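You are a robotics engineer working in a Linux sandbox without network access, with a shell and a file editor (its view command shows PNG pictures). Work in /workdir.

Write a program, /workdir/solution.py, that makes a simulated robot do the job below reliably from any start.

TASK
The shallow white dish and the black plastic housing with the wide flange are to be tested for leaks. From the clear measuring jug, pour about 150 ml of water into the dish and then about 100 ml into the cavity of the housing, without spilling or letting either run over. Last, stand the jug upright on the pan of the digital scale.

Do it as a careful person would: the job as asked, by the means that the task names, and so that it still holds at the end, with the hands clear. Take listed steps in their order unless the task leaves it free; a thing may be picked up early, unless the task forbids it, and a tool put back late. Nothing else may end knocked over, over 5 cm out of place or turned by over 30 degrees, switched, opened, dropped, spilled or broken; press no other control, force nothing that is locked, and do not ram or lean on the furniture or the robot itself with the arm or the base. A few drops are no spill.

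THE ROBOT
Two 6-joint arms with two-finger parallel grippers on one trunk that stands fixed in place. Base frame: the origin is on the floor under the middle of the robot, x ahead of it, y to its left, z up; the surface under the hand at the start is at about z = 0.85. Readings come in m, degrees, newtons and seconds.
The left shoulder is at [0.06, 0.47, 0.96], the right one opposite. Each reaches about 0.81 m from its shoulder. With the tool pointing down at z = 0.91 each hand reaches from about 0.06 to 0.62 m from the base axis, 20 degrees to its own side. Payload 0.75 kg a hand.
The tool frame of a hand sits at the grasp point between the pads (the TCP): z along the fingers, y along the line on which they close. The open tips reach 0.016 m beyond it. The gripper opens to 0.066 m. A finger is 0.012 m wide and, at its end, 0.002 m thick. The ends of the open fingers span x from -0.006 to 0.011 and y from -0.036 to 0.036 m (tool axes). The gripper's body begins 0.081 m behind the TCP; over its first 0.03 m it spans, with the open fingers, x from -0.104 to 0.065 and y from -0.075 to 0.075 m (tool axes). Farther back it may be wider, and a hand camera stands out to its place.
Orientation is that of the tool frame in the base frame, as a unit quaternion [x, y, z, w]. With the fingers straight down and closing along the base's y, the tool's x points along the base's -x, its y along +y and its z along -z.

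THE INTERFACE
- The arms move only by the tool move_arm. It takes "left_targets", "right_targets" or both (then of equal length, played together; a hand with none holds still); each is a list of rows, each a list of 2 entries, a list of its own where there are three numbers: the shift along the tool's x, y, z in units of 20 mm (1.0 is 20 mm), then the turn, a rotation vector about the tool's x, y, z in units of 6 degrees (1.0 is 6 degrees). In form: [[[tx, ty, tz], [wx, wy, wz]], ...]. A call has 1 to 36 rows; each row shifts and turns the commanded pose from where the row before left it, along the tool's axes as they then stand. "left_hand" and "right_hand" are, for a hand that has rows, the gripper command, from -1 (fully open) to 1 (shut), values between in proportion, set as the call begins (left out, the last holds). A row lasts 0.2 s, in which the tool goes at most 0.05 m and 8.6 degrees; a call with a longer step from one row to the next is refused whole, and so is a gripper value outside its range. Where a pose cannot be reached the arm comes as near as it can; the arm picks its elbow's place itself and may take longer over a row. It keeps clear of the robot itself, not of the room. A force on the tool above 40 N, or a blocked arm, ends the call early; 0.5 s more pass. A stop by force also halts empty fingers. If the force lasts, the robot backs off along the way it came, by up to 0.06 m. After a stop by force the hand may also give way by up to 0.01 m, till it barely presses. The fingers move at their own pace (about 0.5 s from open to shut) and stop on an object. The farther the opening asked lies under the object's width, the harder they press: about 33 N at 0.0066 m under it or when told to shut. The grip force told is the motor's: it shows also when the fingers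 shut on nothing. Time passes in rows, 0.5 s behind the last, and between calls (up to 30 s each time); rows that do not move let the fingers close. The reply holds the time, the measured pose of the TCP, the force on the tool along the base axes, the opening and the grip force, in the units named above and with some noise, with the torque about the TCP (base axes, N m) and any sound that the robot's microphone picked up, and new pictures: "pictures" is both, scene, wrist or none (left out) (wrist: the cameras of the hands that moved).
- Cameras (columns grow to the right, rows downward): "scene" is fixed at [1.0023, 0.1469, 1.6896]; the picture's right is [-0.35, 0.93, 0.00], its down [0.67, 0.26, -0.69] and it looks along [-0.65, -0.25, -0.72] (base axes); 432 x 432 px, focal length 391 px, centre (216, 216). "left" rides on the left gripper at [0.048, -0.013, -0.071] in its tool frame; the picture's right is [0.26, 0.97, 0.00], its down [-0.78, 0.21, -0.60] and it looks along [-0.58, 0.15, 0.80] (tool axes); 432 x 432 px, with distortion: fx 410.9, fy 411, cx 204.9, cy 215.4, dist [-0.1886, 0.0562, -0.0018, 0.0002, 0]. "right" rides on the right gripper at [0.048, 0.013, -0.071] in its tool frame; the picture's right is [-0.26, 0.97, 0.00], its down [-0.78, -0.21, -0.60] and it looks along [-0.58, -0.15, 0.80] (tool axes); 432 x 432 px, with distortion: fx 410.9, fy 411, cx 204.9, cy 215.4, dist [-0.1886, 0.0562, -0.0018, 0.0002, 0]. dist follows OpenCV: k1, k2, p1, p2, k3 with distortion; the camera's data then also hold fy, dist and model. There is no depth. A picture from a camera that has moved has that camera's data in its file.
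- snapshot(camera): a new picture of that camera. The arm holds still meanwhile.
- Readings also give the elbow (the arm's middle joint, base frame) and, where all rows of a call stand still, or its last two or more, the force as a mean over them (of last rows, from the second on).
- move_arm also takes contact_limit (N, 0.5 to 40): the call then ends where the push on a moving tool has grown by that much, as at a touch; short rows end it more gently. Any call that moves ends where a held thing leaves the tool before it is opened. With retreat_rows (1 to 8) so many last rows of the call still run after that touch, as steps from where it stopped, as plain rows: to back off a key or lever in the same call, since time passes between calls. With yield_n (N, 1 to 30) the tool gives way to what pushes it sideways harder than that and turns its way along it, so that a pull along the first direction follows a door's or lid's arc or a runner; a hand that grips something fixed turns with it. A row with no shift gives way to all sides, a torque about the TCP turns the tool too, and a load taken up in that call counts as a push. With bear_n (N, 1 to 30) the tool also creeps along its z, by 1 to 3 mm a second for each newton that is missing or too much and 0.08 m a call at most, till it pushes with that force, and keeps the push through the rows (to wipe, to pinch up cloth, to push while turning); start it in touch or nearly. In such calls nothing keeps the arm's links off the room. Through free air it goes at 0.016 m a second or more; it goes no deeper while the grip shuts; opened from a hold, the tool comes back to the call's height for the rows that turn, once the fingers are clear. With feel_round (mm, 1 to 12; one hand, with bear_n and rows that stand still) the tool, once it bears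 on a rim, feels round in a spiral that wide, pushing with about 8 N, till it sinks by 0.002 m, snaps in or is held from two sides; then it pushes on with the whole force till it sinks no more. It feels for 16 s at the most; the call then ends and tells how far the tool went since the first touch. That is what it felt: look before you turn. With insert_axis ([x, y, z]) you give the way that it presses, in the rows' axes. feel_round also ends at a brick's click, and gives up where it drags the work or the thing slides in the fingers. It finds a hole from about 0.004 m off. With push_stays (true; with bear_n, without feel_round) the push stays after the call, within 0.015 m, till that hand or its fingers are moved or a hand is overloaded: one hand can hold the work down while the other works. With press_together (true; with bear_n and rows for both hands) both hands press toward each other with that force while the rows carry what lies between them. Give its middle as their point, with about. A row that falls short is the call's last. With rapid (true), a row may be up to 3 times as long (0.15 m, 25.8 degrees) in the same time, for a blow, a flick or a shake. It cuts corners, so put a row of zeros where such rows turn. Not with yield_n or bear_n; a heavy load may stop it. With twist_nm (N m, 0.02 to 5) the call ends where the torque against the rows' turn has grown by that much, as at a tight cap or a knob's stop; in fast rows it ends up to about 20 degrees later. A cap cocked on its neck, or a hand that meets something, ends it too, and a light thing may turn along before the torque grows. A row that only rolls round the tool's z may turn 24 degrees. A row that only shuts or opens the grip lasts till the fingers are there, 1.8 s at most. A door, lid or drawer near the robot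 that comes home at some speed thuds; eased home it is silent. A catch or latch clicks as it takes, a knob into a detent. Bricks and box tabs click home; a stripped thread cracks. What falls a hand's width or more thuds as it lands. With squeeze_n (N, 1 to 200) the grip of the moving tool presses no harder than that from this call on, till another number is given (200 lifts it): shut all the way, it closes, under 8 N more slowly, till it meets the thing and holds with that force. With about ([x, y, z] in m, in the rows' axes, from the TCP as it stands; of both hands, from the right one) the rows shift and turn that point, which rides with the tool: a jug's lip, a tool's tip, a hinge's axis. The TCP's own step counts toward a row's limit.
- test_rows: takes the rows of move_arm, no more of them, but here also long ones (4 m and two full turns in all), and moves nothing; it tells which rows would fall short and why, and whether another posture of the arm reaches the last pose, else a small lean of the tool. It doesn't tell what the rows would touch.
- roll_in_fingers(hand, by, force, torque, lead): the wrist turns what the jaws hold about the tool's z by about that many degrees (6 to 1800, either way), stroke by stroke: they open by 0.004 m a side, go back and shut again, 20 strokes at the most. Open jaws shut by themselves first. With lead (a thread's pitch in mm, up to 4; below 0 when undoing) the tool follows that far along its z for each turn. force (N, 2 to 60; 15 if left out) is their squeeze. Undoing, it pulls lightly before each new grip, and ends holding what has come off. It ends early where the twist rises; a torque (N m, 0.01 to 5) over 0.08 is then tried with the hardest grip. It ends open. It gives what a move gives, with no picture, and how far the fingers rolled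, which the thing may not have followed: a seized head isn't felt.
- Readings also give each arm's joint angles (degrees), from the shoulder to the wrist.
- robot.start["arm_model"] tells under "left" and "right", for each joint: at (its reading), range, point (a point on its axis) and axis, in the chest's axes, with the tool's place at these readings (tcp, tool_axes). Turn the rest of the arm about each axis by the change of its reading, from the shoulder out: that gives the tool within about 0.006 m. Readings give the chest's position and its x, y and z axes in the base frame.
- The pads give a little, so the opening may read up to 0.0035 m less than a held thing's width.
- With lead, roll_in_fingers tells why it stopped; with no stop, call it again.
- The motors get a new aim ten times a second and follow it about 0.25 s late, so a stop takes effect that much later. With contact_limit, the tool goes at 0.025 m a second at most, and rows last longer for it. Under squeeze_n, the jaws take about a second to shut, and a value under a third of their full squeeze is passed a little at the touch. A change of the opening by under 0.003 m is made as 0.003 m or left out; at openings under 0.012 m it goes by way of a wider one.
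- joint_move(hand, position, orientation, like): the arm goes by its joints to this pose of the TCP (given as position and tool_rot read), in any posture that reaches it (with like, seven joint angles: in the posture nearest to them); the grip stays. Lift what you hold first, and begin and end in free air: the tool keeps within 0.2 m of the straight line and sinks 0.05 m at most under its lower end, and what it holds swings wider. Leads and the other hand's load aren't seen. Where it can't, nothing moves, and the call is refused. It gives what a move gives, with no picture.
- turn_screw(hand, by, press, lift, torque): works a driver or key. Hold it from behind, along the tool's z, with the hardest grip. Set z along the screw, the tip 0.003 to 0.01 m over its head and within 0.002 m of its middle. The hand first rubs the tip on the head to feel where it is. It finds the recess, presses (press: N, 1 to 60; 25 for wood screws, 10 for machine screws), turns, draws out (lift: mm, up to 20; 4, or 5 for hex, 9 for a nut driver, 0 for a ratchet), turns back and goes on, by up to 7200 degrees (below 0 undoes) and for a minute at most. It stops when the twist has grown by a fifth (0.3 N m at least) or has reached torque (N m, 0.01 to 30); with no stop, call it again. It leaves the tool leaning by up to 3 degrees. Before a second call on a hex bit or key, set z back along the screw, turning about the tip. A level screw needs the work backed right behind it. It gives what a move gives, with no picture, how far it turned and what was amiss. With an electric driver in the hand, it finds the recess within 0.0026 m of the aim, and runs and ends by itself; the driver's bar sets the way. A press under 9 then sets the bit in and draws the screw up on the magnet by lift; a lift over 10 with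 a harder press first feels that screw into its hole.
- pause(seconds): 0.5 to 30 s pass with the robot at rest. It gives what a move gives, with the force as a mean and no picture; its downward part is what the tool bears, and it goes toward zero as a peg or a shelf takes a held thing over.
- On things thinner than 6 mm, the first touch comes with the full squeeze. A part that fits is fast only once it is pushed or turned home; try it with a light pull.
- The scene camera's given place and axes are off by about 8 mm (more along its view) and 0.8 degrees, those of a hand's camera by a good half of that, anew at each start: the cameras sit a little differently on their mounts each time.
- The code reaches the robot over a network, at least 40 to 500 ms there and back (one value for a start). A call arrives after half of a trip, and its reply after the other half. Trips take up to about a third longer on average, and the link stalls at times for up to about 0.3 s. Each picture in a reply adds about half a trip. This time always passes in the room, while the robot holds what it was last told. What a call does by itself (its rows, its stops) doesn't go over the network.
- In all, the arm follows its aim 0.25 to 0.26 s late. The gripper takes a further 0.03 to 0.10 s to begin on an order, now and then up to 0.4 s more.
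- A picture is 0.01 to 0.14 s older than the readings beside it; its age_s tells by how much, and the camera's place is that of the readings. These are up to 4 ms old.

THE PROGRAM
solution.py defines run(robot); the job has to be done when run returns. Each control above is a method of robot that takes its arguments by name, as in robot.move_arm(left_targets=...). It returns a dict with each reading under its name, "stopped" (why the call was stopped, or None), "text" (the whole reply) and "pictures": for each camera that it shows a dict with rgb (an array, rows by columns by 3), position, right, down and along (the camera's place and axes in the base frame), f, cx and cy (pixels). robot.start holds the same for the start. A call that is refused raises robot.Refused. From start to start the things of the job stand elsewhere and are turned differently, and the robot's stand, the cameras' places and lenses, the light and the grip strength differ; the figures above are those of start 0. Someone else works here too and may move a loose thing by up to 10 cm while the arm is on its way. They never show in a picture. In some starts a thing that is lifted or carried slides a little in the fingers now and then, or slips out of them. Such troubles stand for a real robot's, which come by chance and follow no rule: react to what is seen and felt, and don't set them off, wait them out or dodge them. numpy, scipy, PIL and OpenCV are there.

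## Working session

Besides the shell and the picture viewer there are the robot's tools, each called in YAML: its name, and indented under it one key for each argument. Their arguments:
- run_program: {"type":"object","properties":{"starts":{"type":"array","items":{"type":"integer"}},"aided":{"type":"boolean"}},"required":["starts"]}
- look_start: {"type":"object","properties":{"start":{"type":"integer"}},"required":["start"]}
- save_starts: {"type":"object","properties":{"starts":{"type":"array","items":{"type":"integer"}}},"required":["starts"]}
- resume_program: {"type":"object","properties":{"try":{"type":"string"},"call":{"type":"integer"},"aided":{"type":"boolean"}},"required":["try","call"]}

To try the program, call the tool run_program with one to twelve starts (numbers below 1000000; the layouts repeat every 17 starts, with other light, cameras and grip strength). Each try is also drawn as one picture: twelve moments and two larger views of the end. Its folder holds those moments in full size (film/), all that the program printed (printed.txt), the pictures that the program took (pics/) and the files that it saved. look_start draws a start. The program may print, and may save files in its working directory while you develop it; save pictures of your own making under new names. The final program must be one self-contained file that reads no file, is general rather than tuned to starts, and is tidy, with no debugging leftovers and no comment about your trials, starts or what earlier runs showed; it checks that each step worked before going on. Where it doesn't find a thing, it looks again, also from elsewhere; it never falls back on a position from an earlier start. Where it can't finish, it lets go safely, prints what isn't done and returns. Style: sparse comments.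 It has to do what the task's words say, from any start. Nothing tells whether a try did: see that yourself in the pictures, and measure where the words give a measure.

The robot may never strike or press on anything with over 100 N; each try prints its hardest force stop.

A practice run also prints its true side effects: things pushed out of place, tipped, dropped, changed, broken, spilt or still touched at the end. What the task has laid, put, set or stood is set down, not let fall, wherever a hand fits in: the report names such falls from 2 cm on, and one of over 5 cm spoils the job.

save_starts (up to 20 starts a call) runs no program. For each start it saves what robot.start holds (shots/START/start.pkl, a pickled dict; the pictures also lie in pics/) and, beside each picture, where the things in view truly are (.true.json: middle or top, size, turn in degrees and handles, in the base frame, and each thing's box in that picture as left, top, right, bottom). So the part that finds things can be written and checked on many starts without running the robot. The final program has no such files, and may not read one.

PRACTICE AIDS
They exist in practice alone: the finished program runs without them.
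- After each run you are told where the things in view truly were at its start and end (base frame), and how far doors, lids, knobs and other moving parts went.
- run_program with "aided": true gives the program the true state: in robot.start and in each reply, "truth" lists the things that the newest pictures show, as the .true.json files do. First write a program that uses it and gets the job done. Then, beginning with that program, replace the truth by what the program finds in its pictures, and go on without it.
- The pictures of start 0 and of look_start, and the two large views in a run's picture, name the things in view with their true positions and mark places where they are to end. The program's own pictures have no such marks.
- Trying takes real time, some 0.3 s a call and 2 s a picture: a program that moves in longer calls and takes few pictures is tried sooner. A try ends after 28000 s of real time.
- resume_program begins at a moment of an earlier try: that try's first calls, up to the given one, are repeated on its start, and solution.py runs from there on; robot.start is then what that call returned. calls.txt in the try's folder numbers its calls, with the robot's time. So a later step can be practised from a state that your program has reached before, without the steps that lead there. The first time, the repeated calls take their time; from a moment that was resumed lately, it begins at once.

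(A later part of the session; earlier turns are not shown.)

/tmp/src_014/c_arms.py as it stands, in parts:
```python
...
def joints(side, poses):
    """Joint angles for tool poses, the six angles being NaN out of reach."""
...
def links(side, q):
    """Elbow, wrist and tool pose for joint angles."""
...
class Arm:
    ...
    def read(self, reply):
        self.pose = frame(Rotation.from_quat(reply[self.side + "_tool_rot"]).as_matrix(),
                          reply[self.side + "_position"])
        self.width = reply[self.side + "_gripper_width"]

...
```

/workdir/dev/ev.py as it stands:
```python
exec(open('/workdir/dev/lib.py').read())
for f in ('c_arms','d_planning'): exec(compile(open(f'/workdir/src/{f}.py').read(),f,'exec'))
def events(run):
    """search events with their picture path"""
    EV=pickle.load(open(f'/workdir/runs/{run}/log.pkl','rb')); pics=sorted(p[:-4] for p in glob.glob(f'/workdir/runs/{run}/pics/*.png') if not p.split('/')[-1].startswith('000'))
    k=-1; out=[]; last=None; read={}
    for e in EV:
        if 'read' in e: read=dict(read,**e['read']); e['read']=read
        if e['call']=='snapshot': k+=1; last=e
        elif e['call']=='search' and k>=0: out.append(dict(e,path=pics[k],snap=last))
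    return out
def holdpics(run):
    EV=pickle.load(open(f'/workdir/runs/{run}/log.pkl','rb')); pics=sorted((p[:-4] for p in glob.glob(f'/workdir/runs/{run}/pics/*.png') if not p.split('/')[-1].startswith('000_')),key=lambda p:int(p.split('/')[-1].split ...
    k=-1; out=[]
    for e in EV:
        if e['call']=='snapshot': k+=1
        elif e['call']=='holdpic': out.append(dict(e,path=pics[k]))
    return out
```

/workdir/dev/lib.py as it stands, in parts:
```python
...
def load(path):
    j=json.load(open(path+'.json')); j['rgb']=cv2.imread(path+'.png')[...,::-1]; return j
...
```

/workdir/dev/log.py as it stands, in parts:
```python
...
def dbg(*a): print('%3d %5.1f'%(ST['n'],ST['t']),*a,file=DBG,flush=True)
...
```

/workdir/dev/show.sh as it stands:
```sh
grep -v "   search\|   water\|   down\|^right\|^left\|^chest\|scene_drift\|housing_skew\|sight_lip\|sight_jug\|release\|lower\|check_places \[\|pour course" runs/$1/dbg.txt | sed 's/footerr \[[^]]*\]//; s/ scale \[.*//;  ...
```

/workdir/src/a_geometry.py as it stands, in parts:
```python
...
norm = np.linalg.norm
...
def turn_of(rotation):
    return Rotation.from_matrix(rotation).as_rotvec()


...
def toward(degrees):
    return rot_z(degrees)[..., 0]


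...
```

run_program:
  starts: [41,43,44,45,49,39,40,46,37,48]
  aided: true

```text
start 41: the program ran to its end; ended at 516 s after 318 calls; force stops 0; side effects: none; picture: runs/018_start41/film.png
truly, at the start (base frame, m): measuring jug middle [0.504, -0.264, 0.922], turned -73.0 degrees; weighing dish middle [0.561, -0.034, 0.861], turned -90.0 degrees; plastic housing middle [0.504, 0.206, 0.9], turned 0.0 degrees; digital scale pan top [0.375, -0.021, 0.868], turned 0.0 degrees; digital scale tare button middle [0.43, -0.125, 0.869], slid to -0.0 (shut 0.0, open 0.002); digital scale middle [0.375, -0.039, 0.859], turned 0.0 degrees
truly, at the end (base frame, m): measuring jug middle [0.385, -0.026, 0.94], turned -33.0 degrees; weighing dish middle [0.561, -0.034, 0.861], turned -90.0 degrees; plastic housing middle [0.504, 0.206, 0.9], turned 0.0 degrees; digital scale pan top [0.375, -0.021, 0.868], turned 0.0 degrees; digital scale tare button middle [0.43, -0.125, 0.869], slid to -0.0 (shut 0.0, open 0.002)
truly, parts that move: digital scale tare button slides from 0 (shut) to 2 (open) mm: -0 at the start, -0 to -0 on the way, -0 at the end; last chain link turns from -4 (shut) to 46 (open) degrees: -0 at the start, -0 to -0 on the way, -0 at the end; twelfth chain link turns from -4 (shut) to 46 (open) degrees: -0 at the start, -0 to -0 on the way, -0 at the end; eleventh chain link turns from -4 (shut) to 46 (open) degrees: -0 at the start, -0 to -0 on the way, -0 at the end; tenth chain link turns from -4 (shut) to 46 (open) degrees: 0 at the start, 0 to 0 on the way, 0 at the end; ninth chain link turns from -4 (shut) to 46 (open) degrees: 0 at the start, 0 to 0 on the way, 0 at the end; first chain link turns from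 -4 (shut) to 46 (open) degrees: 1.5 at the start, 1.5 to 1.5 on the way, 1.5 at the end; eighth chain link turns from -4 (shut) to 46 (open) degrees: 0 at the start, 0 to 0 on the way, 0 at the end
dish: 159 ml
again: the lip could not be made out over the housing
housing: 105 ml
Done.

start 43: the program ran to its end; ended at 65 s after 31 calls; force stops 3, the hardest at 40 N; side effects: none; picture: runs/018_start43/film.png
truly, at the start (base frame, m): measuring jug middle [0.388, -0.292, 0.922], turned 6.0 degrees; weighing dish middle [0.596, -0.081, 0.861], turned -100.0 degrees; plastic housing middle [0.346, 0.32, 0.9], turned -118.0 degrees; digital scale pan top [0.325, -0.048, 0.868], turned 0.0 degrees; digital scale tare button middle [0.38, -0.152, 0.869], slid to -0.0 (shut 0.0, open 0.002); digital scale middle [0.325, -0.066, 0.859], turned 0.0 degrees
truly, at the end (base frame, m): measuring jug middle [0.657, -0.225, 0.922], turned -41.0 degrees; weighing dish middle [0.587, -0.064, 0.861], turned -104.0 degrees; plastic housing middle [0.346, 0.32, 0.9], turned -118.0 degrees; digital scale pan top [0.325, -0.048, 0.868], turned 0.0 degrees; digital scale tare button middle [0.38, -0.152, 0.869], slid to -0.0 (shut 0.0, open 0.002); gauge button middle [0.54, -0.705, 0.915], slid to -0.0 (shut 0.0, open 0.004)
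truly, parts that move: digital scale tare button slides from 0 (shut) to 2 (open) mm: -0 at the start, -0 to -0 on the way, -0 at the end; last chain link turns from -4 (shut) to 46 (open) degrees: -0 at the start, -0 to -0 on the way, -0 at the end; twelfth chain link turns from -4 (shut) to 46 (open) degrees: -0 at the start, -0 to -0 on the way, -0 at the end; eleventh chain link turns from -4 (shut) to 46 (open) degrees: -0 at the start, -0 to -0 on the way, -0 at the end; tenth chain link turns from -4 (shut) to 46 (open) degrees: 0 at the start, 0 to 0 on the way, 0 at the end; ninth chain link turns from -4 (shut) to 46 (open) degrees: 0 at the start, 0 to 0 on the way, 0 at the end; first chain link turns from -4 (shut) to 46 (open) degrees: 1.5 at the start, 1.5 to 1.5 on the way, 1.5 at the end; second chain link turns from -4 (shut) to 46 (open) degrees: -1.7 at the start, -1.7 to -1.7 on the way, -1.7 at the end
while letting go: the right arm was stopped (stopped in row 4 (right hand): the force on the tool passed its limit at 40 N (the readings are from after the stop); the commanded pose is now the measured one)
while letting go: the right arm was stopped (stopped in row 5 (right hand): the force on the tool passed its limit at 40 N (the readings are from after the stop); the commanded pose is now the measured one)
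Not done (row 1 steps farther than a row can; nothing moved): pouring into the dish, pouring into the housing, standing the jug on the scale

start 44: the program ran to its end; ended at 541 s after 271 calls; force stops 0; side effects: none; picture: runs/018_start44/film.png
truly, at the start (base frame, m): measuring jug middle [0.377, -0.451, 0.922], turned -44.0 degrees; weighing dish middle [0.62, -0.129, 0.861], turned -49.0 degrees; plastic housing middle [0.362, 0.223, 0.9], turned 168.0 degrees; digital scale pan top [0.325, -0.13, 0.868], turned 0.0 degrees; digital scale tare button middle [0.38, -0.234, 0.869], slid to -0.0 (shut 0.0, open 0.002); digital scale middle [0.325, -0.148, 0.859], turned 0.0 degrees
truly, at the end (base frame, m): measuring jug middle [0.339, -0.12, 0.94], turned 18.0 degrees; weighing dish middle [0.62, -0.129, 0.861], turned -49.0 degrees; plastic housing middle [0.362, 0.223, 0.9], turned 168.0 degrees; digital scale pan top [0.325, -0.13, 0.868], turned 0.0 degrees; digital scale tare button middle [0.38, -0.234, 0.869], slid to -0.0 (shut 0.0, open 0.002); digital scale middle [0.325, -0.148, 0.859], turned 0.0 degrees
truly, parts that move: digital scale tare button slides from 0 (shut) to 2 (open) mm: -0 at the start, -0 to -0 on the way, -0 at the end; last chain link turns from -4 (shut) to 46 (open) degrees: -0 at the start, -0 to -0 on the way, -0 at the end; twelfth chain link turns from -4 (shut) to 46 (open) degrees: -0 at the start, -0 to -0 on the way, -0 at the end; eleventh chain link turns from -4 (shut) to 46 (open) degrees: -0 at the start, -0 to -0 on the way, -0 at the end; tenth chain link turns from -4 (shut) to 46 (open) degrees: 0 at the start, 0 to 0 on the way, 0 at the end; ninth chain link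 turns from -4 (shut) to 46 (open) degrees: 0 at the start, 0 to 0 on the way, 0 at the end; first chain link turns from -4 (shut) to 46 (open) degrees: 1.5 at the start, 1.5 to 1.5 on the way, 1.5 at the end; eighth chain link turns from -4 (shut) to 46 (open) degrees: 0 at the start, 0 to 0 on the way, 0 at the end
dish: 155 ml
housing: 97 ml
Done.

start 45: the program ran to its end; ended at 530 s after 352 calls; force stops 0; side effects: none; picture: runs/018_start45/film.png
truly, at the start (base frame, m): measuring jug middle [0.417, -0.421, 0.922], turned -114.0 degrees; weighing dish middle [0.562, -0.151, 0.861], turned 89.0 degrees; plastic housing middle [0.458, 0.076, 0.9], turned -175.0 degrees; digital scale pan top [0.325, -0.13, 0.868], turned 0.0 degrees; digital scale tare button middle [0.38, -0.234, 0.869], slid to -0.0 (shut 0.0, open 0.002); digital scale middle [0.325, -0.148, 0.859], turned 0.0 degrees; round part middle [0.349, 0.641, 0.884], turned -150.0 degrees; round part middle [0.516, 0.641, 0.884], turned -160.0 degrees; infeed tray middle [0.43, 0.723, 0.862], turned -90.0 degrees; round part middle [0.349, 0.808, 0.884], turned -135.0 degrees
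truly, at the end (base frame, m): measuring jug middle [0.337, -0.12, 0.94], turned 22.0 degrees; weighing dish middle [0.562, -0.151, 0.861], turned 89.0 degrees; plastic housing middle [0.457, 0.077, 0.9], turned -176.0 degrees; digital scale pan top [0.325, -0.13, 0.868], turned 0.0 degrees; digital scale tare button middle [0.38, -0.234, 0.869], slid to -0.0 (shut 0.0, open 0.002); round part middle [0.349, 0.641, 0.884], turned -150.0 degrees; digital scale middle [0.325, -0.148, 0.859], turned 0.0 degrees
truly, parts that move: digital scale tare button slides from 0 (shut) to 2 (open) mm: -0 at the start, -0 to -0 on the way, -0 at the end; last chain link turns from -4 (shut) to 46 (open) degrees: -0 at the start, -0 to -0 on the way, -0 at the end; twelfth chain link turns from -4 (shut) to 46 (open) degrees: -0 at the start, -0 to -0 on the way, -0 at the end; eleventh chain link turns from -4 (shut) to 46 (open) degrees: -0 at the start, -0 to -0 on the way, -0 at the end; tenth chain link turns from -4 (shut) to 46 (open) degrees: 0 at the start, 0 to 0 on the way, 0 at the end; gauge button slides from 0 (shut) to 4 (open) mm: -0 at the start, -0 to -0 on the way, -0 at the end; left stake button slides from 0 (shut) to 4 (open) mm: -0 at the start, -0 to -0 on the way, -0 at the end; read button slides from 0 (shut) to 4 (open) mm: -0 at the start, -0 to -0 on the way, -0 at the end
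dish: 158 ml
housing: 101 ml
Done.

start 49: the program ran to its end; ended at 66 s after 31 calls; force stops 3, the hardest at 40 N; side effects: none; picture: runs/018_start49/film.png
truly, at the start (base frame, m): measuring jug middle [0.399, -0.28, 0.922], turned -156.0 degrees; weighing dish middle [0.581, -0.032, 0.861], turned 179.0 degrees; plastic housing middle [0.358, 0.301, 0.9], turned 36.0 degrees; digital scale pan top [0.325, 0.043, 0.868], turned 0.0 degrees; digital scale middle [0.325, 0.025, 0.859], turned 0.0 degrees; digital scale tare button middle [0.38, -0.061, 0.869], slid to -0.0 (shut 0.0, open 0.002)
truly, at the end (base frame, m): measuring jug middle [0.648, -0.189, 0.922], turned -44.0 degrees; weighing dish middle [0.579, -0.029, 0.861], turned 179.0 degrees; plastic housing middle [0.358, 0.301, 0.9], turned 36.0 degrees; digital scale pan top [0.325, 0.043, 0.868], turned 0.0 degrees; gauge button middle [0.54, -0.655, 0.915], slid to -0.0 (shut 0.0, open 0.004)
truly, parts that move: digital scale tare button slides from 0 (shut) to 2 (open) mm: -0 at the start, -0 to -0 on the way, -0 at the end; last chain link turns from -4 (shut) to 46 (open) degrees: -0 at the start, -0 to -0 on the way, -0 at the end; twelfth chain link turns from -4 (shut) to 46 (open) degrees: -0 at the start, -0 to -0 on the way, -0 at the end; eleventh chain link turns from -4 (shut) to 46 (open) degrees: -0 at the start, -0 to -0 on the way, -0 at the end; tenth chain link turns from -4 (shut) to 46 (open) degrees: 0 at the start, 0 to 0 on the way, 0 at the end; ninth chain link turns from -4 (shut) to 46 (open) degrees: 0 at the start, 0 to 0 on the way, 0 at the end; first chain link turns from -4 (shut) to 46 (open) degrees: 1.5 at the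 start, 1.5 to 1.5 on the way, 1.5 at the end; second chain link turns from -4 (shut) to 46 (open) degrees: -1.7 at the start, -1.7 to -1.7 on the way, -1.7 at the end
while letting go: the right arm was stopped (stopped in row 4 (right hand): the force on the tool passed its limit at 40 N (the readings are from after the stop); the commanded pose is now the measured one)
while letting go: the right arm was stopped (stopped in row 5 (right hand): the force on the tool passed its limit at 40 N (the readings are from after the stop); the commanded pose is now the measured one)
Not done (row 1 steps farther than a row can; nothing moved): pouring into the dish, pouring into the housing, standing the jug on the scale

start 39: the program ran to its end; ended at 664 s after 336 calls; force stops 0; side effects: none; picture: runs/018_start39/film.png
truly, at the start (base frame, m): measuring jug middle [0.364, -0.318, 0.922], turned -81.0 degrees; weighing dish middle [0.57, -0.125, 0.861], turned -17.0 degrees; plastic housing middle [0.37, 0.298, 0.9], turned -46.0 degrees; digital scale pan top [0.325, -0.029, 0.868], turned 0.0 degrees; digital scale tare button middle [0.38, -0.133, 0.869], slid to -0.0 (shut 0.0, open 0.002); digital scale middle [0.325, -0.047, 0.859], turned 0.0 degrees
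truly, at the end (base frame, m): measuring jug middle [0.347, -0.035, 0.94], turned -45.0 degrees; weighing dish middle [0.57, -0.125, 0.861], turned -18.0 degrees; plastic housing middle [0.37, 0.298, 0.9], turned -46.0 degrees; digital scale pan top [0.325, -0.029, 0.868], turned 0.0 degrees; round part middle [0.349, 0.691, 0.884], turned -150.0 degrees; digital scale tare button middle [0.38, -0.133, 0.869], slid to -0.0 (shut 0.0, open 0.002); round part middle [0.515, 0.691, 0.884], turned -160.0 degrees
truly, parts that move: digital scale tare button slides from 0 (shut) to 2 (open) mm: -0 at the start, -0 to -0 on the way, -0 at the end; twelfth chain link turns from -4 (shut) to 46 (open) degrees: -0 at the start, -0 to -0 on the way, -0 at the end; first chain link turns from -4 (shut) to 46 (open) degrees: 1.5 at the start, 1.5 to 1.5 on the way, 1.5 at the end; last chain link turns from -4 (shut) to 46 (open) degrees: -0 at the start, -0 to -0 on the way, -0 at the end; eleventh chain link turns from -4 (shut) to 46 (open) degrees: -0 at the start, -0 to -0 on the way, -0 at the end; tenth chain link turns from -4 (shut) to 46 (open) degrees: 0 at the start, 0 to 0 on the way, 0 at the end; ninth chain link turns from -4 (shut) to 46 (open) degrees: 0 at the start, 0 to 0 on the way, 0 at the end; second chain link turns from -4 (shut) to 46 (open) degrees: -1.7 at the start, -1.7 to -1.7 on the way, -1.7 at the end
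dish: 142 ml
housing: 96 ml
Done.

start 40: the program ran to its end; ended at 417 s after 291 calls; force stops 0; side effects: none; picture: runs/018_start40/film.png
truly, at the start (base frame, m): measuring jug middle [0.382, -0.427, 0.922], turned -87.0 degrees; weighing dish middle [0.563, -0.099, 0.861], turned 170.0 degrees; plastic housing middle [0.355, 0.13, 0.9], turned -85.0 degrees; digital scale pan top [0.325, -0.093, 0.868], turned 0.0 degrees; digital scale tare button middle [0.38, -0.197, 0.869], slid to -0.0 (shut 0.0, open 0.002); digital scale middle [0.325, -0.111, 0.859], turned 0.0 degrees
truly, at the end (base frame, m): measuring jug middle [0.35, -0.084, 0.94], turned -9.0 degrees; weighing dish middle [0.563, -0.099, 0.861], turned 170.0 degrees; plastic housing middle [0.355, 0.13, 0.9], turned -85.0 degrees; digital scale tare button middle [0.38, -0.197, 0.869], slid to -0.0 (shut 0.0, open 0.002); digital scale middle [0.325, -0.111, 0.859], turned 0.0 degrees
truly, parts that move: digital scale tare button slides from 0 (shut) to 2 (open) mm: -0 at the start, -0 to -0 on the way, -0 at the end; gauge button slides from 0 (shut) to 4 (open) mm: -0 at the start, -0 to -0 on the way, -0 at the end; left stake button slides from 0 (shut) to 4 (open) mm: -0 at the start, -0 to -0 on the way, -0 at the end; read button slides from 0 (shut) to 4 (open) mm: -0 at the start, -0 to -0 on the way, -0 at the end; clamp switch turns from 0 (shut) to 60 (open) degrees: 0 at the start, 0 to 0 on the way, 0 at the end; count button slides from 0 (shut) to 4 (open) mm: -0 at the start, -0 to -0 on the way, -0 at the end; first chain link turns from -4 (shut) to 46 (open) degrees: 1.5 at the start, 1.5 to 1.5 on the way, 1.5 at the end; twelfth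 chain link turns from -4 (shut) to 46 (open) degrees: -0 at the start, -0 to -0 on the way, -0 at the end
dish: 142 ml
housing: 99 ml
Done.

start 46: the program ran to its end; ended at 438 s after 240 calls; force stops 0; side effects: none; picture: runs/018_start46/film.png
truly, at the start (base frame, m): measuring jug middle [0.43, -0.274, 0.922], turned -148.0 degrees; weighing dish middle [0.511, -0.027, 0.861], turned -90.0 degrees; plastic housing middle [0.397, 0.226, 0.9], turned 156.0 degrees; digital scale pan top [0.325, -0.014, 0.868], turned 0.0 degrees; digital scale tare button middle [0.38, -0.118, 0.869], slid to -0.0 (shut 0.0, open 0.002); digital scale middle [0.325, -0.032, 0.859], turned 0.0 degrees
truly, at the end (base frame, m): measuring jug middle [0.339, -0.021, 0.94], turned -53.0 degrees; weighing dish middle [0.511, -0.027, 0.861], turned -90.0 degrees; plastic housing middle [0.397, 0.226, 0.9], turned 156.0 degrees; digital scale pan top [0.325, -0.014, 0.868], turned 0.0 degrees
truly, parts that move: digital scale tare button slides from 0 (shut) to 2 (open) mm: -0 at the start, -0 to -0 on the way, -0 at the end; last chain link turns from -4 (shut) to 46 (open) degrees: -0 at the start, -0 to -0 on the way, -0 at the end; twelfth chain link turns from -4 (shut) to 46 (open) degrees: -0 at the start, -0 to -0 on the way, -0 at the end; eleventh chain link turns from -4 (shut) to 46 (open) degrees: -0 at the start, -0 to -0 on the way, -0 at the end; tenth chain link turns from -4 (shut) to 46 (open) degrees: 0 at the start, 0 to 0 on the way, 0 at the end; first chain link turns from -4 (shut) to 46 (open) degrees: 1.5 at the start, 1.5 to 1.5 on the way, 1.5 at the end; ninth chain link turns from -4 (shut) to 46 (open)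 degrees: 0 at the start, 0 to 0 on the way, 0 at the end; eighth chain link turns from -4 (shut) to 46 (open) degrees: 0 at the start, 0 to 0 on the way, 0 at the end
dish: 142 ml
housing: 107 ml
Done.

start 37: the program ran to its end; ended at 405 s after 222 calls; force stops 0; side effects: none; picture: runs/018_start37/film.png
truly, at the start (base frame, m): measuring jug middle [0.356, -0.384, 0.922], turned -155.0 degrees; weighing dish middle [0.553, -0.141, 0.861], turned -81.0 degrees; plastic housing middle [0.41, 0.171, 0.9], turned -22.0 degrees; digital scale pan top [0.325, -0.13, 0.868], turned 0.0 degrees; digital scale tare button middle [0.38, -0.234, 0.869], slid to -0.0 (shut 0.0, open 0.002); digital scale middle [0.325, -0.148, 0.859], turned 0.0 degrees; round part middle [0.349, 0.691, 0.884], turned -150.0 degrees; round part middle [0.515, 0.691, 0.884], turned -160.0 degrees; infeed tray middle [0.43, 0.773, 0.862], turned -90.0 degrees
truly, at the end (base frame, m): measuring jug middle [0.339, -0.13, 0.94], turned 21.0 degrees; weighing dish middle [0.553, -0.141, 0.861], turned -81.0 degrees; plastic housing middle [0.41, 0.171, 0.9], turned -22.0 degrees; digital scale pan top [0.325, -0.13, 0.868], turned 0.0 degrees; digital scale tare button middle [0.38, -0.234, 0.869], slid to -0.0 (shut 0.0, open 0.002); round part middle [0.349, 0.691, 0.884], turned -150.0 degrees; digital scale middle [0.325, -0.148, 0.859], turned 0.0 degrees
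truly, parts that move: digital scale tare button slides from 0 (shut) to 2 (open) mm: -0 at the start, -0 to -0 on the way, -0 at the end; first chain link turns from -4 (shut) to 46 (open) degrees: 1.5 at the start, 1.5 to 1.5 on the way, 1.5 at the end; second chain link turns from -4 (shut) to 46 (open) degrees: -1.7 at the start, -1.7 to -1.7 on the way, -1.7 at the end; third chain link turns from -4 (shut) to 46 (open) degrees: 44.4 at the start, 44.4 to 44.4 on the way, 44.4 at the end; fourth chain link turns from -4 (shut) to 46 (open) degrees: 45.6 at the start, 45.6 to 45.6 on the way, 45.6 at the end; fifth chain link turns from -4 (shut) to 46 (open) degrees: 45.6 at the start, 45.6 to 45.6 on the way, 45.6 at the end; sixth chain link turns from -4 (shut) to 46 (open) degrees: 44.5 at the start, 44.5 to 44.5 on the way, 44.5 at the end; twelfth chain link turns from -4 (shut) to 46 (open) degrees: -0 at the start, -0 to -0 on the way, -0 at the end
dish: 142 ml
housing: 99 ml
Done.

start 48: the program ran to its end; ended at 468 s after 235 calls; force stops 0; side effects: none; picture: runs/018_start48/film.png
truly, at the start (base frame, m): measuring jug middle [0.38, -0.4, 0.922], turned -72.0 degrees; weighing dish middle [0.638, -0.21, 0.861], turned 119.0 degrees; plastic housing middle [0.366, 0.224, 0.9], turned -58.0 degrees; digital scale pan top [0.325, -0.138, 0.868], turned 0.0 degrees; digital scale middle [0.325, -0.156, 0.859], turned 0.0 degrees; digital scale tare button middle [0.38, -0.242, 0.869], slid to -0.0 (shut 0.0, open 0.002); round part middle [0.349, 0.591, 0.884], turned -150.0 degrees; round part middle [0.515, 0.591, 0.884], turned -160.0 degrees; infeed tray middle [0.43, 0.673, 0.862], turned -90.0 degrees;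 round part middle [0.349, 0.758, 0.884], turned -135.0 degrees
truly, at the end (base frame, m): measuring jug middle [0.339, -0.123, 0.94], turned 19.0 degrees; weighing dish middle [0.638, -0.21, 0.861], turned 119.0 degrees; plastic housing middle [0.366, 0.224, 0.9], turned -58.0 degrees; digital scale pan top [0.325, -0.138, 0.868], turned 0.0 degrees; round part middle [0.349, 0.591, 0.884], turned -150.0 degrees; digital scale tare button middle [0.38, -0.242, 0.869], slid to -0.0 (shut 0.0, open 0.002); digital scale middle [0.325, -0.156, 0.859], turned 0.0 degrees; round part middle [0.515, 0.591, 0.884], turned -160.0 degrees; infeed tray middle [0.43, 0.673, 0.862], turned -90.0 degrees; round part middle [0.349, 0.758, 0.884], turned -135.0 degrees
truly, parts that move: digital scale tare button slides from 0 (shut) to 2 (open) mm: -0 at the start, -0 to -0 on the way, -0 at the end; last chain link turns from -4 (shut) to 46 (open) degrees: -0 at the start, -0 to -0 on the way, -0 at the end; twelfth chain link turns from -4 (shut) to 46 (open) degrees: -0 at the start, -0 to -0 on the way, -0 at the end; eleventh chain link turns from -4 (shut) to 46 (open) degrees: -0 at the start, -0 to -0 on the way, -0 at the end; first chain link turns from -4 (shut) to 46 (open) degrees: 1.5 at the start, 1.5 to 1.5 on the way, 1.5 at the end; tenth chain link turns from -4 (shut) to 46 (open) degrees: 0 at the start, 0 to 0 on the way, 0 at the end; ninth chain link turns from -4 (shut) to 46 (open) degrees: 0 at the start, 0 to 0 on the way, 0 at the end; second chain link turns from -4 (shut) to 46 (open) degrees: -1.7 at the start, -1.7 to -1.7 on the way, -1.7 at the end
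dish: 149 ml
housing: 107 ml
Done.
```

```bash
cd /workdir; cat /tmp/r.py | head -20; for s in 43 49; do sh dev/show.sh 018_start$s | sed -n 2,9p | cut -c1-150; done; python /tmp/r.py 018_start43 right 19 27 | cut -c1-170
```

```text
exec(open('/workdir/dev/ev.py').read())
np.set_printoptions(precision=1)
EV=pickle.load(open(f'/workdir/runs/{sys.argv[1]}/log.pkl','rb')); h=sys.argv[2]
for e in EV:
    if 'read' in e and int(sys.argv[3])<=e['n']<=int(sys.argv[4]) and h+'_position' in e['read']:
        r=e['read']; P=frame(Rotation.from_quat(r[h+'_tool_rot']).as_matrix(),r[h+'_position']); A=e['aim'][h]
        s=''
        if e['grip'] is not None: J=P@inv(e['grip']); s='foot %.0f tilt %.1f'%(1000*(state_of(J)[2]-TABLE),tilt_of(J))
        print(e['n'],e['call'],'aim',1000*A[:3,3],'read-aim',1000*(P[:3,3]-A[:3,3]),'%.1f'%distance(P,A)[1],'qaim',joints(h,A),'q',np.array(r[h+'_joint angles']),'F',r[h+'_force'],s)
 10 20.8 pick ('right', -35, 24) rt 2.9 w 0.0032 tt 4 liperr [ 0.9 -3.4 -1.9] 
 18 38.2 measure V=334.7 rt 8.9 w 0.0032 tt 8 liperr [10.9 0.4 10.6] grip [0.1 0.2 0. ] [ 7.3 -4.8 0. ]
 18 38.2 plan course 150 off [-32.2 -23.7] merit 0.47 onset 58.3 goal 65.8 lag -5.0
 24 51.3 STOPPED stopped in row 4 (right hand): the force on the tool passed its limit at 40 N (the readings are from
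 25 52.7 STOPPED stopped in row 4 (right hand): the force on the tool passed its limit at 40 N (the readings are from
 26 54.4 STOPPED stopped in row 5 (right hand): the force on the tool passed its limit at 40 N (the readings are from
 10 22.0 pick ('right', -35, 24) rt 3.4 w 0.0039 tt 6 liperr [-7.7 6.4 0.1] 
 18 39.3 measure V=320.3 rt 2.4 w 0.0039 tt 3 liperr [-1.3 -2.4 8.7] grip [-1.1 -1.7 -0. ] [ 1.7 -1.2 2.1]
 18 39.3 plan course 150 off [-30.8 -25.5] merit 0.19 onset 59.0 goal 66.7 lag -5.0
 24 52.5 STOPPED stopped in row 3 (right hand): the force on the tool passed its limit at 40 N (the readings are from
 25 54.0 STOPPED stopped in row 4 (right hand): the force on the tool passed its limit at 40 N (the readings are from
 26 55.7 STOPPED stopped in row 5 (right hand): the force on the tool passed its limit at 40 N (the readings are from
19 move_arm aim [ 633.8 -177.5 1050.9] read-aim [ -2.8   2.5 -12.6] 1.9 qaim [ 38.4  36.5  53.7 -48.4  58.2  22.5] q [ 38.5  37.4   0.   53.6 -46.9  58.9  21.9] F [-21.6,
21 move_arm aim [ 636.3 -179.9 1063.6] read-aim [ -0.6   1.7 -23. ] 2.8 qaim [ 38.2  35.8  53.6 -49.7  57.7  23. ] q [ 38.1  37.5   0.   53.5 -47.9  58.3  22.1] F [8.2, 6
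22 move_arm aim [ 633.9 -179.3 1073.8] read-aim [  2.7   0.2 -32.6] 3.5 qaim [ 38.5  34.9  53.6 -50.1  57.8  23.1] q [ 38.1  37.5   0.   53.7 -48.5  58.   22.4] F [-1.5, 
23 move_arm aim [ 630.6 -177.9 1083.4] read-aim [  5.2   0.2 -41.9] 4.0 qaim [ 38.8  34.   53.5 -49.8  58.   23.1] q [ 38.3  37.5   0.   53.7 -48.8  58.1  22.8] F [23.2, 
24 move_arm aim [ 624.3 -175.7 1091. ] read-aim [  6.6   2.5 -54.7] 7.9 qaim [ 40.   32.2  57.2 -55.3  56.6  27.5] q [ 38.9  37.5   0.   54.4 -48.6  58.2  22.5] F [-21.3,
25 move_arm aim [ 599.6 -192.6 1132.7] read-aim [  22.9   14.3 -118.7] 9.9 qaim [ 39.6  25.7  58.1 -48.5  60.6  21. ] q [ 39.   37.5   0.   57.1 -47.9  59.6  21.6] F [-15
26 move_arm aim [ 399.7 -327.8 1010.6] read-aim [208.5 136.5 -10.5] 42.5 qaim [ 20.   -7.  108.9   5.6  63.2  -5.7] q [ 38.7  37.2   0.   57.8 -44.   64.5  20.1] F [-6.6,
27 move_arm aim [ 608.2 -191.3 1000.1] read-aim [ 2.1 -0.8  3.9] 0.8 qaim [ 38.7  37.1  57.8 -44.   64.6  20.2] q [ 38.7  37.2   0.   57.4 -44.7  64.5  20.1] F [-8.5, -7.
```

```bash
cd /workdir; cat > /tmp/tq.py <<'E'
exec(open('/workdir/dev/ev.py').read())
np.set_printoptions(precision=1)
def jac(h,q):
    T0=links(h,q)[2]; C=[]
    for i in range(6):
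        d=np.zeros(6); d[i]=1e-3; T=links(h,q+d)[2]; C.append(np.r_[T[:3,3]-T0[:3,3],turn_of(T[:3,:3]@T0[:3,:3].T)]/np.radians(1e-3))
    return np.array(C).T
def rows(run,h,n0=0,n1=9999):
    EV=pickle.load(open(f'/workdir/runs/{run}/log.pkl','rb')); last=None
    for e in EV:
        if 'read' in e and h+'_position' in e['read'] and e['call']=='move_arm':
            r=e['read']; q=np.delete(r[h+'_joint angles'],2); qa=joints(h,e['aim'][h]); tau=-jac(h,q).T@np.r_[r[h+'_force'],r[h+'_ft_torque']]
            if last is not None and n0<=e['n']<=n1: yield e['n'],q,q-last,qa-q,tau,np.array(r[h+'_force']),e['hold']
            last=q
if __name__=='__main__':
    for n,q,dq,lag,tau,F,hold in rows(sys.argv[1],sys.argv[2],int(sys.argv[3]),int(sys.argv[4])): print(n,'q',q[1:3],'dq',dq[:3],'lag',lag[:3],'tau',tau[:3],'F',F,'%.0f'%norm(F))
E
python /tmp/tq.py 018_start43 right 18 26; echo;  python /tmp/tq.py 018_start49 right 18 25; grep -m1 -n "plan course" runs/018_start4[148]/dbg.txt
```

```text
19 q [37.4 53.6] dq [-55.9  25.6 -37.4] lag [-0.1 -0.9  0.1] tau [ 3.5 -3.8 -7.2] F [-21.6 -17.6  -9.6] 29
21 q [37.5 53.5] dq [-0.4  0.1 -0.1] lag [ 0.1 -1.7  0.1] tau [-1.3 -2.2  0.3] F [ 8.2  6.9 -1.5] 11
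22 q [37.5 53.7] dq [0.  0.  0.2] lag [ 0.4 -2.6 -0.1] tau [ 0.7 -6.7 -4.7] F [ -1.5  -2.4 -11.1] 11
23 q [37.5 53.7] dq [0.2 0.  0. ] lag [ 0.5 -3.5 -0.2] tau [-3.1 -5.   1.7] F [23.2 17.1 -4. ] 29
24 q [37.5 54.4] dq [0.6 0.  0.7] lag [ 1.1 -5.3  2.8] tau [ 3.9 -3.8 -7.2] F [-21.3 -18.5  -9.6] 30
25 q [37.5 57.1] dq [0.1 0.  2.7] lag [  0.6 -11.8   1. ] tau [ 2.6 -3.3 -5.9] F [-15.8 -12.3  -6.5] 21
26 q [37.2 57.8] dq [-0.3 -0.3  0.7] lag [-18.7 -44.2  51.1] tau [ 1.4 -2.7 -3.4] F [-6.6 -5.5 -4.5] 10

19 q [38.1 55.9] dq [-52.1  26.4 -35.1] lag [-0.1 -0.9  0.2] tau [ 3.2 -3.8 -7.2] F [-20.8 -17.4  -8.5] 28
21 q [38.3 55.7] dq [ 0.   0.2 -0.2] lag [-0.1 -2.   0.5] tau [ 0.4 -3.7 -2.9] F [-2.1 -1.5 -5.4] 6
22 q [38.3 55.7] dq [0. 0. 0.] lag [-0.1 -2.9  0.6] tau [-1.6 -4.1 -0.9] F [ 7.7  7.7 -4.6] 12
23 q [38.2 55.9] dq [-0.1 -0.1  0.2] lag [-0.1 -3.7  0.7] tau [-3.6 -5.7  0.1] F [16.1 16.  -5.6] 23
24 q [38.1 56.8] dq [ 0.  -0.1  0.9] lag [ 1.  -5.1  3.1] tau [ 4.1 -4.  -6.9] F [-17.4 -18.   -9.1] 27
25 q [38. 60.] dq [ 0.2 -0.1  3.2] lag [  0.5 -12.2   2. ] tau [ 3.6 -3.7 -6.8] F [-17.5 -16.4  -7.3] 25
runs/018_start41/dbg.txt:43: 46  94.7 plan course 310 off [-22.9 -19.4] merit 0.68 onset 59.8 goal 67.8 lag -5.0
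runs/018_start44/dbg.txt:42: 49 111.0 plan course 120 off [-34.6 -20. ] merit 0.53 onset 58.6 goal 66.2 lag -5.0
runs/018_start48/dbg.txt:29: 25  67.5 plan course 110 off [-14.   -5.1] merit 0.59 onset 58.3 goal 65.8 lag -5.0
```

```bash
cd /workdir; cat > /tmp/tq2.py <<'E'
exec(open('/tmp/tq.py').read().split("if __name__")[0])
from collections import defaultdict
D=defaultdict(list)
for run in sorted(glob.glob('/workdir/runs/01[48]_*')):
    run=run.split('/')[-1]; EV=pickle.load(open(f'/workdir/runs/{run}/log.pkl','rb'))
    stops={int(l.split()[0]) for l in open(f'/workdir/runs/{run}/dbg.txt') if 'STOPPED' in l}
    for h in('left','right'):
        for n,q,dq,lag,tau,F,hold in rows(run,h):
            if n in stops or not hold or hold[0]!=h or np.abs(dq).max()>14 or q[2]>85: continue
            s=tuple(0 if abs(x)<0.25 else int(np.sign(x)) for x in dq[1:3])
            D[s+(int((q[2]-45)//10),)].append((F@toward(q[0]),F[2],lag[1],lag[2],norm(F)))
for k in sorted(D):
    a=np.array(D[k])
    if len(a)>=3: print('dq2 %2d dq3 %2d q3 %d+ n%3d'%(k[0],k[1],45+10*k[2],len(a)),'Frad',np.percentile(a[:,0],[10,50,90]),'Fz %.0f'%np.median(a[:,1]),'lag2',np.percentile(a[:,2],[10,50,90]),'lag3 %.1f'%np.median(a[:,3]),'max %.0f'%a[:,4].max())
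E
python /tmp/tq2.py
```

```text
dq2 -1 dq3 -1 q3 5+ n  3 Frad [-10.5  -7.   -5.7] Fz -5 lag2 [nan nan nan] lag3 nan max 13
dq2 -1 dq3 -1 q3 55+ n  6 Frad [1.2 2.1 2.9] Fz -12 lag2 [-3.7 -3.3 -3. ] lag3 -0.2 max 14
dq2 -1 dq3 -1 q3 75+ n  3 Frad [-2.3 -1.8 -1.8] Fz -12 lag2 [-1.4 -1.1 -0.3] lag3 -0.9 max 13
dq2 -1 dq3  0 q3 55+ n  4 Frad [-10.9  -8.8  11.8] Fz -2 lag2 [-3.4 -2.9 -2.7] lag3 0.4 max 27
dq2 -1 dq3  0 q3 65+ n  4 Frad [ 0.8  4.8 15. ] Fz -4 lag2 [-3.3 -2.4 -1.5] lag3 -0.1 max 24
dq2 -1 dq3  0 q3 75+ n  3 Frad [-5.8 -5.6 -4.5] Fz -1 lag2 [-1.8 -1.6 -1.4] lag3 -0.0 max 19
dq2 -1 dq3  1 q3 5+ n  3 Frad [4.2 6.5 9.1] Fz -12 lag2 [nan nan nan] lag3 nan max 23
dq2 -1 dq3  1 q3 55+ n 40 Frad [-10.7   2.8  30.9] Fz 0 lag2 [-4.  -3.1 -2.1] lag3 0.5 max 35
dq2 -1 dq3  1 q3 65+ n 21 Frad [-6.9 14.8 26.5] Fz 2 lag2 [-3.4 -2.8 -0.4] lag3 0.5 max 28
dq2 -1 dq3  1 q3 75+ n 17 Frad [-7.1 -2.7 10.4] Fz 1 lag2 [-3.1 -1.7  0.4] lag3 0.3 max 24
dq2  0 dq3 -1 q3 25+ n  3 Frad [-24.3  -3.2   1.8] Fz -8 lag2 [-1.5 -0.8 -0.7] lag3 1.2 max 31
dq2  0 dq3 -1 q3 35+ n  4 Frad [-34.1 -21.4  11.2] Fz -8 lag2 [-3.9 -1.5 -0.8] lag3 0.6 max 36
dq2  0 dq3 -1 q3 45+ n  4 Frad [-27.4 -21.  -12.1] Fz -11 lag2 [-0.9 -0.8 -0.7] lag3 -0.2 max 31
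dq2  0 dq3 -1 q3 55+ n 53 Frad [-23.8  -2.6  12.6] Fz -10 lag2 [-2.3 -0.8 -0.1] lag3 -0.4 max 29
dq2  0 dq3 -1 q3 65+ n 22 Frad [-20.7  -1.2  11.6] Fz -11 lag2 [-2.6 -1.7 -0.5] lag3 -0.6 max 24
dq2  0 dq3 -1 q3 75+ n 37 Frad [-7.1 -0.1  3.6] Fz -10 lag2 [-2.5 -0.9  0.6] lag3 -0.9 max 21
dq2  0 dq3  0 q3 25+ n 11 Frad [-23.8   1.5  14.5] Fz -5 lag2 [-3.9 -2.9 -0.5] lag3 1.2 max 39
dq2  0 dq3  0 q3 35+ n  8 Frad [-15.8   8.7  31.6] Fz -8 lag2 [-4.5 -3.3 -0.7] lag3 0.5 max 39
dq2  0 dq3  0 q3 45+ n  9 Frad [-19.   -2.2  14.3] Fz -8 lag2 [-2.8 -1.4 -0.4] lag3 -0.2 max 29
dq2  0 dq3  0 q3 55+ n156 Frad [-10.    1.2  24.1] Fz -3 lag2 [-3.3 -1.6 -0.2] lag3 0.2 max 30
dq2  0 dq3  0 q3 65+ n 93 Frad [-6.2  2.9 20.8] Fz -3 lag2 [-2.9 -0.7  0.5] lag3 0.1 max 27
dq2  0 dq3  0 q3 75+ n 64 Frad [-6.9 -0.3  7.4] Fz -6 lag2 [-2.3  0.2  1.1] lag3 -0.6 max 20
dq2  0 dq3  1 q3 35+ n  5 Frad [10.  15.7 28.1] Fz 1 lag2 [-3.  -2.1 -1. ] lag3 0.9 max 30
dq2  0 dq3  1 q3 55+ n 87 Frad [-3.9 14.8 30.8] Fz -0 lag2 [-3.5 -2.8 -0.3] lag3 0.5 max 33
dq2  0 dq3  1 q3 65+ n149 Frad [ 2.6  7.  24. ] Fz 4 lag2 [-2.6 -0.3  0.5] lag3 0.5 max 30
dq2  0 dq3  1 q3 75+ n 59 Frad [-4.7  1.6 14.7] Fz 2 lag2 [-2.  -1.   0.5] lag3 0.2 max 26
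dq2  1 dq3 -1 q3 5+ n  7 Frad [3.4 6.1 7.4] Fz -11 lag2 [nan nan nan] lag3 nan max 25
dq2  1 dq3 -1 q3 15+ n  4 Frad [-25.4  -9.    0.2] Fz -6 lag2 [nan nan nan] lag3 nan max 31
dq2  1 dq3 -1 q3 25+ n 16 Frad [-37.1 -31.1 -22.1] Fz -9 lag2 [-1.  -0.7 -0.1] lag3 0.5 max 39
dq2  1 dq3 -1 q3 35+ n 13 Frad [-31.4 -21.8 -11.9] Fz -9 lag2 [-1.6 -0.6 -0.3] lag3 0.3 max 38
dq2  1 dq3 -1 q3 45+ n  5 Frad [-18.2  -3.3   1.8] Fz -10 lag2 [-1.4 -0.6  0.6] lag3 0.1 max 30
dq2  1 dq3 -1 q3 55+ n 57 Frad [-24.2   0.7  11.2] Fz -8 lag2 [-1.5 -0.5  0.5] lag3 -0.3 max 31
dq2  1 dq3 -1 q3 65+ n 11 Frad [-23.4 -14.8   2.6] Fz -5 lag2 [-0.6 -0.4  0.2] lag3 -0.4 max 26
dq2  1 dq3 -1 q3 75+ n 27 Frad [0.3 5.1 9.8] Fz -9 lag2 [-0.5  0.1  0.9] lag3 -0.8 max 23
dq2  1 dq3  0 q3 55+ n 27 Frad [-14.1  -0.5  13.2] Fz -3 lag2 [-0.8 -0.5  0.1] lag3 0.1 max 27
dq2  1 dq3  0 q3 65+ n 13 Frad [-15.8  -0.3   7.1] Fz -4 lag2 [-0.8 -0.4  0.3] lag3 -0.0 max 26
dq2  1 dq3  0 q3 75+ n  9 Frad [-1.7  2.7  8.2] Fz -4 lag2 [0.3 0.8 1. ] lag3 -0.1 max 24
dq2  1 dq3  1 q3 55+ n 23 Frad [-6.2 -1.   2.8] Fz 2 lag2 [-1.1 -0.3  0.2] lag3 0.3 max 12
dq2  1 dq3  1 q3 65+ n 19 Frad [-5.1  1.1  5.1] Fz 3 lag2 [-0.5 -0.1  1.2] lag3 0.4 max 9
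dq2  1 dq3  1 q3 75+ n 25 Frad [-0.8  2.6  5.5] Fz 4 lag2 [-0.5 -0.1  1. ] lag3 0.1 max 10
```

```bash
cd /workdir; cat > /tmp/tq3.py <<'E'
exec(open('/tmp/tq.py').read().split("if __name__")[0])
for run in sorted(glob.glob('/workdir/runs/01[248]_*')):
    run=run.split('/')[-1]; s=run[-2:]
    stops={int(l.split()[0]) for l in open(f'/workdir/runs/{run}/dbg.txt') if 'STOPPED' in l}
    for h in('left','right'):
        R=[(norm(F)*np.sin(np.radians(q[2]-11.3)),bool(hold and hold[0]==h),q[2],norm(F)) for n,q,dq,lag,tau,F,hold in rows(run,h) if n not in stops and q[2]<100]
        for ld in (True,False):
            a=np.array([r for r in R if r[1]==ld])
            s+=' | %s%s K%2.0f q%3.0f F%2.0f'%(h[0],'L' if ld else 'f',a[:,0].max(),a[:,2].min(),a[:,3].max()) if len(a) else ' |'+' '*16
    print(s)
E
python /tmp/tq3.py
```

```text
t3 |                 | lf K17 q 34 F17 | rL K19 q 31 F38 |                
t5 | lL K21 q 58 F26 | lf K21 q 41 F31 | rL K22 q 51 F31 | rf K20 q 48 F30
t7 | lL K24 q 55 F30 | lf K18 q 48 F30 | rL K21 q 42 F36 | rf K20 q 48 F31
20 | lL K22 q 60 F24 | lf K20 q 36 F28 | rL K25 q 50 F33 | rf K21 q 43 F31
22 | lL K21 q 66 F21 | lf K20 q 43 F31 | rL K22 q 60 F27 | rf K19 q 58 F24
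23 | lL K20 q 57 F22 | lf K19 q 17 F27 | rL K20 q 58 F27 | rf K17 q 49 F27
24 | lL K23 q 54 F30 | lf K22 q 38 F33 | rL K22 q 20 F39 | rf K22 q 43 F32
25 | lL K22 q 58 F28 | lf K19 q 45 F27 | rL K19 q 71 F20 | rf K18 q 58 F23
26 |                 | lf K17 q 94 F18 | rL K20 q 11 F25 | rf K15 q 98 F15
27 |                 | lf K17 q 82 F17 | rL K22 q 27 F39 | rf K20 q 88 F20
28 |                 | lf K19 q 79 F21 | rL K20 q 13 F37 | rf K14 q 14 F14
29 | lL K24 q 66 F24 | lf K21 q 43 F33 | rL K22 q 59 F30 | rf K21 q 47 F25
31 | lL K20 q 58 F25 | lf K17 q 56 F24 | rL K22 q 55 F28 | rf K18 q 52 F27
32 |                 | lf K16 q 94 F16 | rL K21 q 34 F36 | rf K18 q 46 F26
33 | lL K22 q 56 F28 | lf K18 q 60 F24 | rL K22 q 63 F26 | rf K19 q 52 F27
37 | lL K21 q 65 F22 | lf K19 q 61 F25 | rL K24 q 54 F32 | rf K18 q 52 F28
39 | lL K21 q 66 F21 | lf K21 q 51 F28 | rL K25 q 56 F32 | rf K19 q 44 F27
40 | lL K20 q 59 F21 | lf K17 q 31 F25 | rL K25 q 56 F33 | rf K17 q 54 F25
41 | lL K23 q 54 F30 | lf K21 q 45 F30 | rL K23 q 57 F31 | rf K20 q 42 F29
43 |                 | lf K17 q 64 F18 | rL K20 q 54 F29 | rf K15 q 34 F32
44 | lL K20 q 61 F21 | lf K19 q 29 F26 | rL K24 q 57 F28 | rf K22 q 53 F29
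45 | lL K23 q 56 F31 | lf K21 q 44 F32 | rL K23 q 54 F31 | rf K17 q 58 F24
46 | lL K23 q 80 F23 | lf K21 q 44 F31 | rL K26 q 56 F35 | rf K20 q 54 F29
48 | lL K19 q 63 F19 | lf K17 q 60 F23 | rL K21 q 56 F26 | rf K18 q 53 F26
49 |                 | lf K15 q 63 F15 | rL K20 q 56 F28 | rf K19 q 41 F31
```

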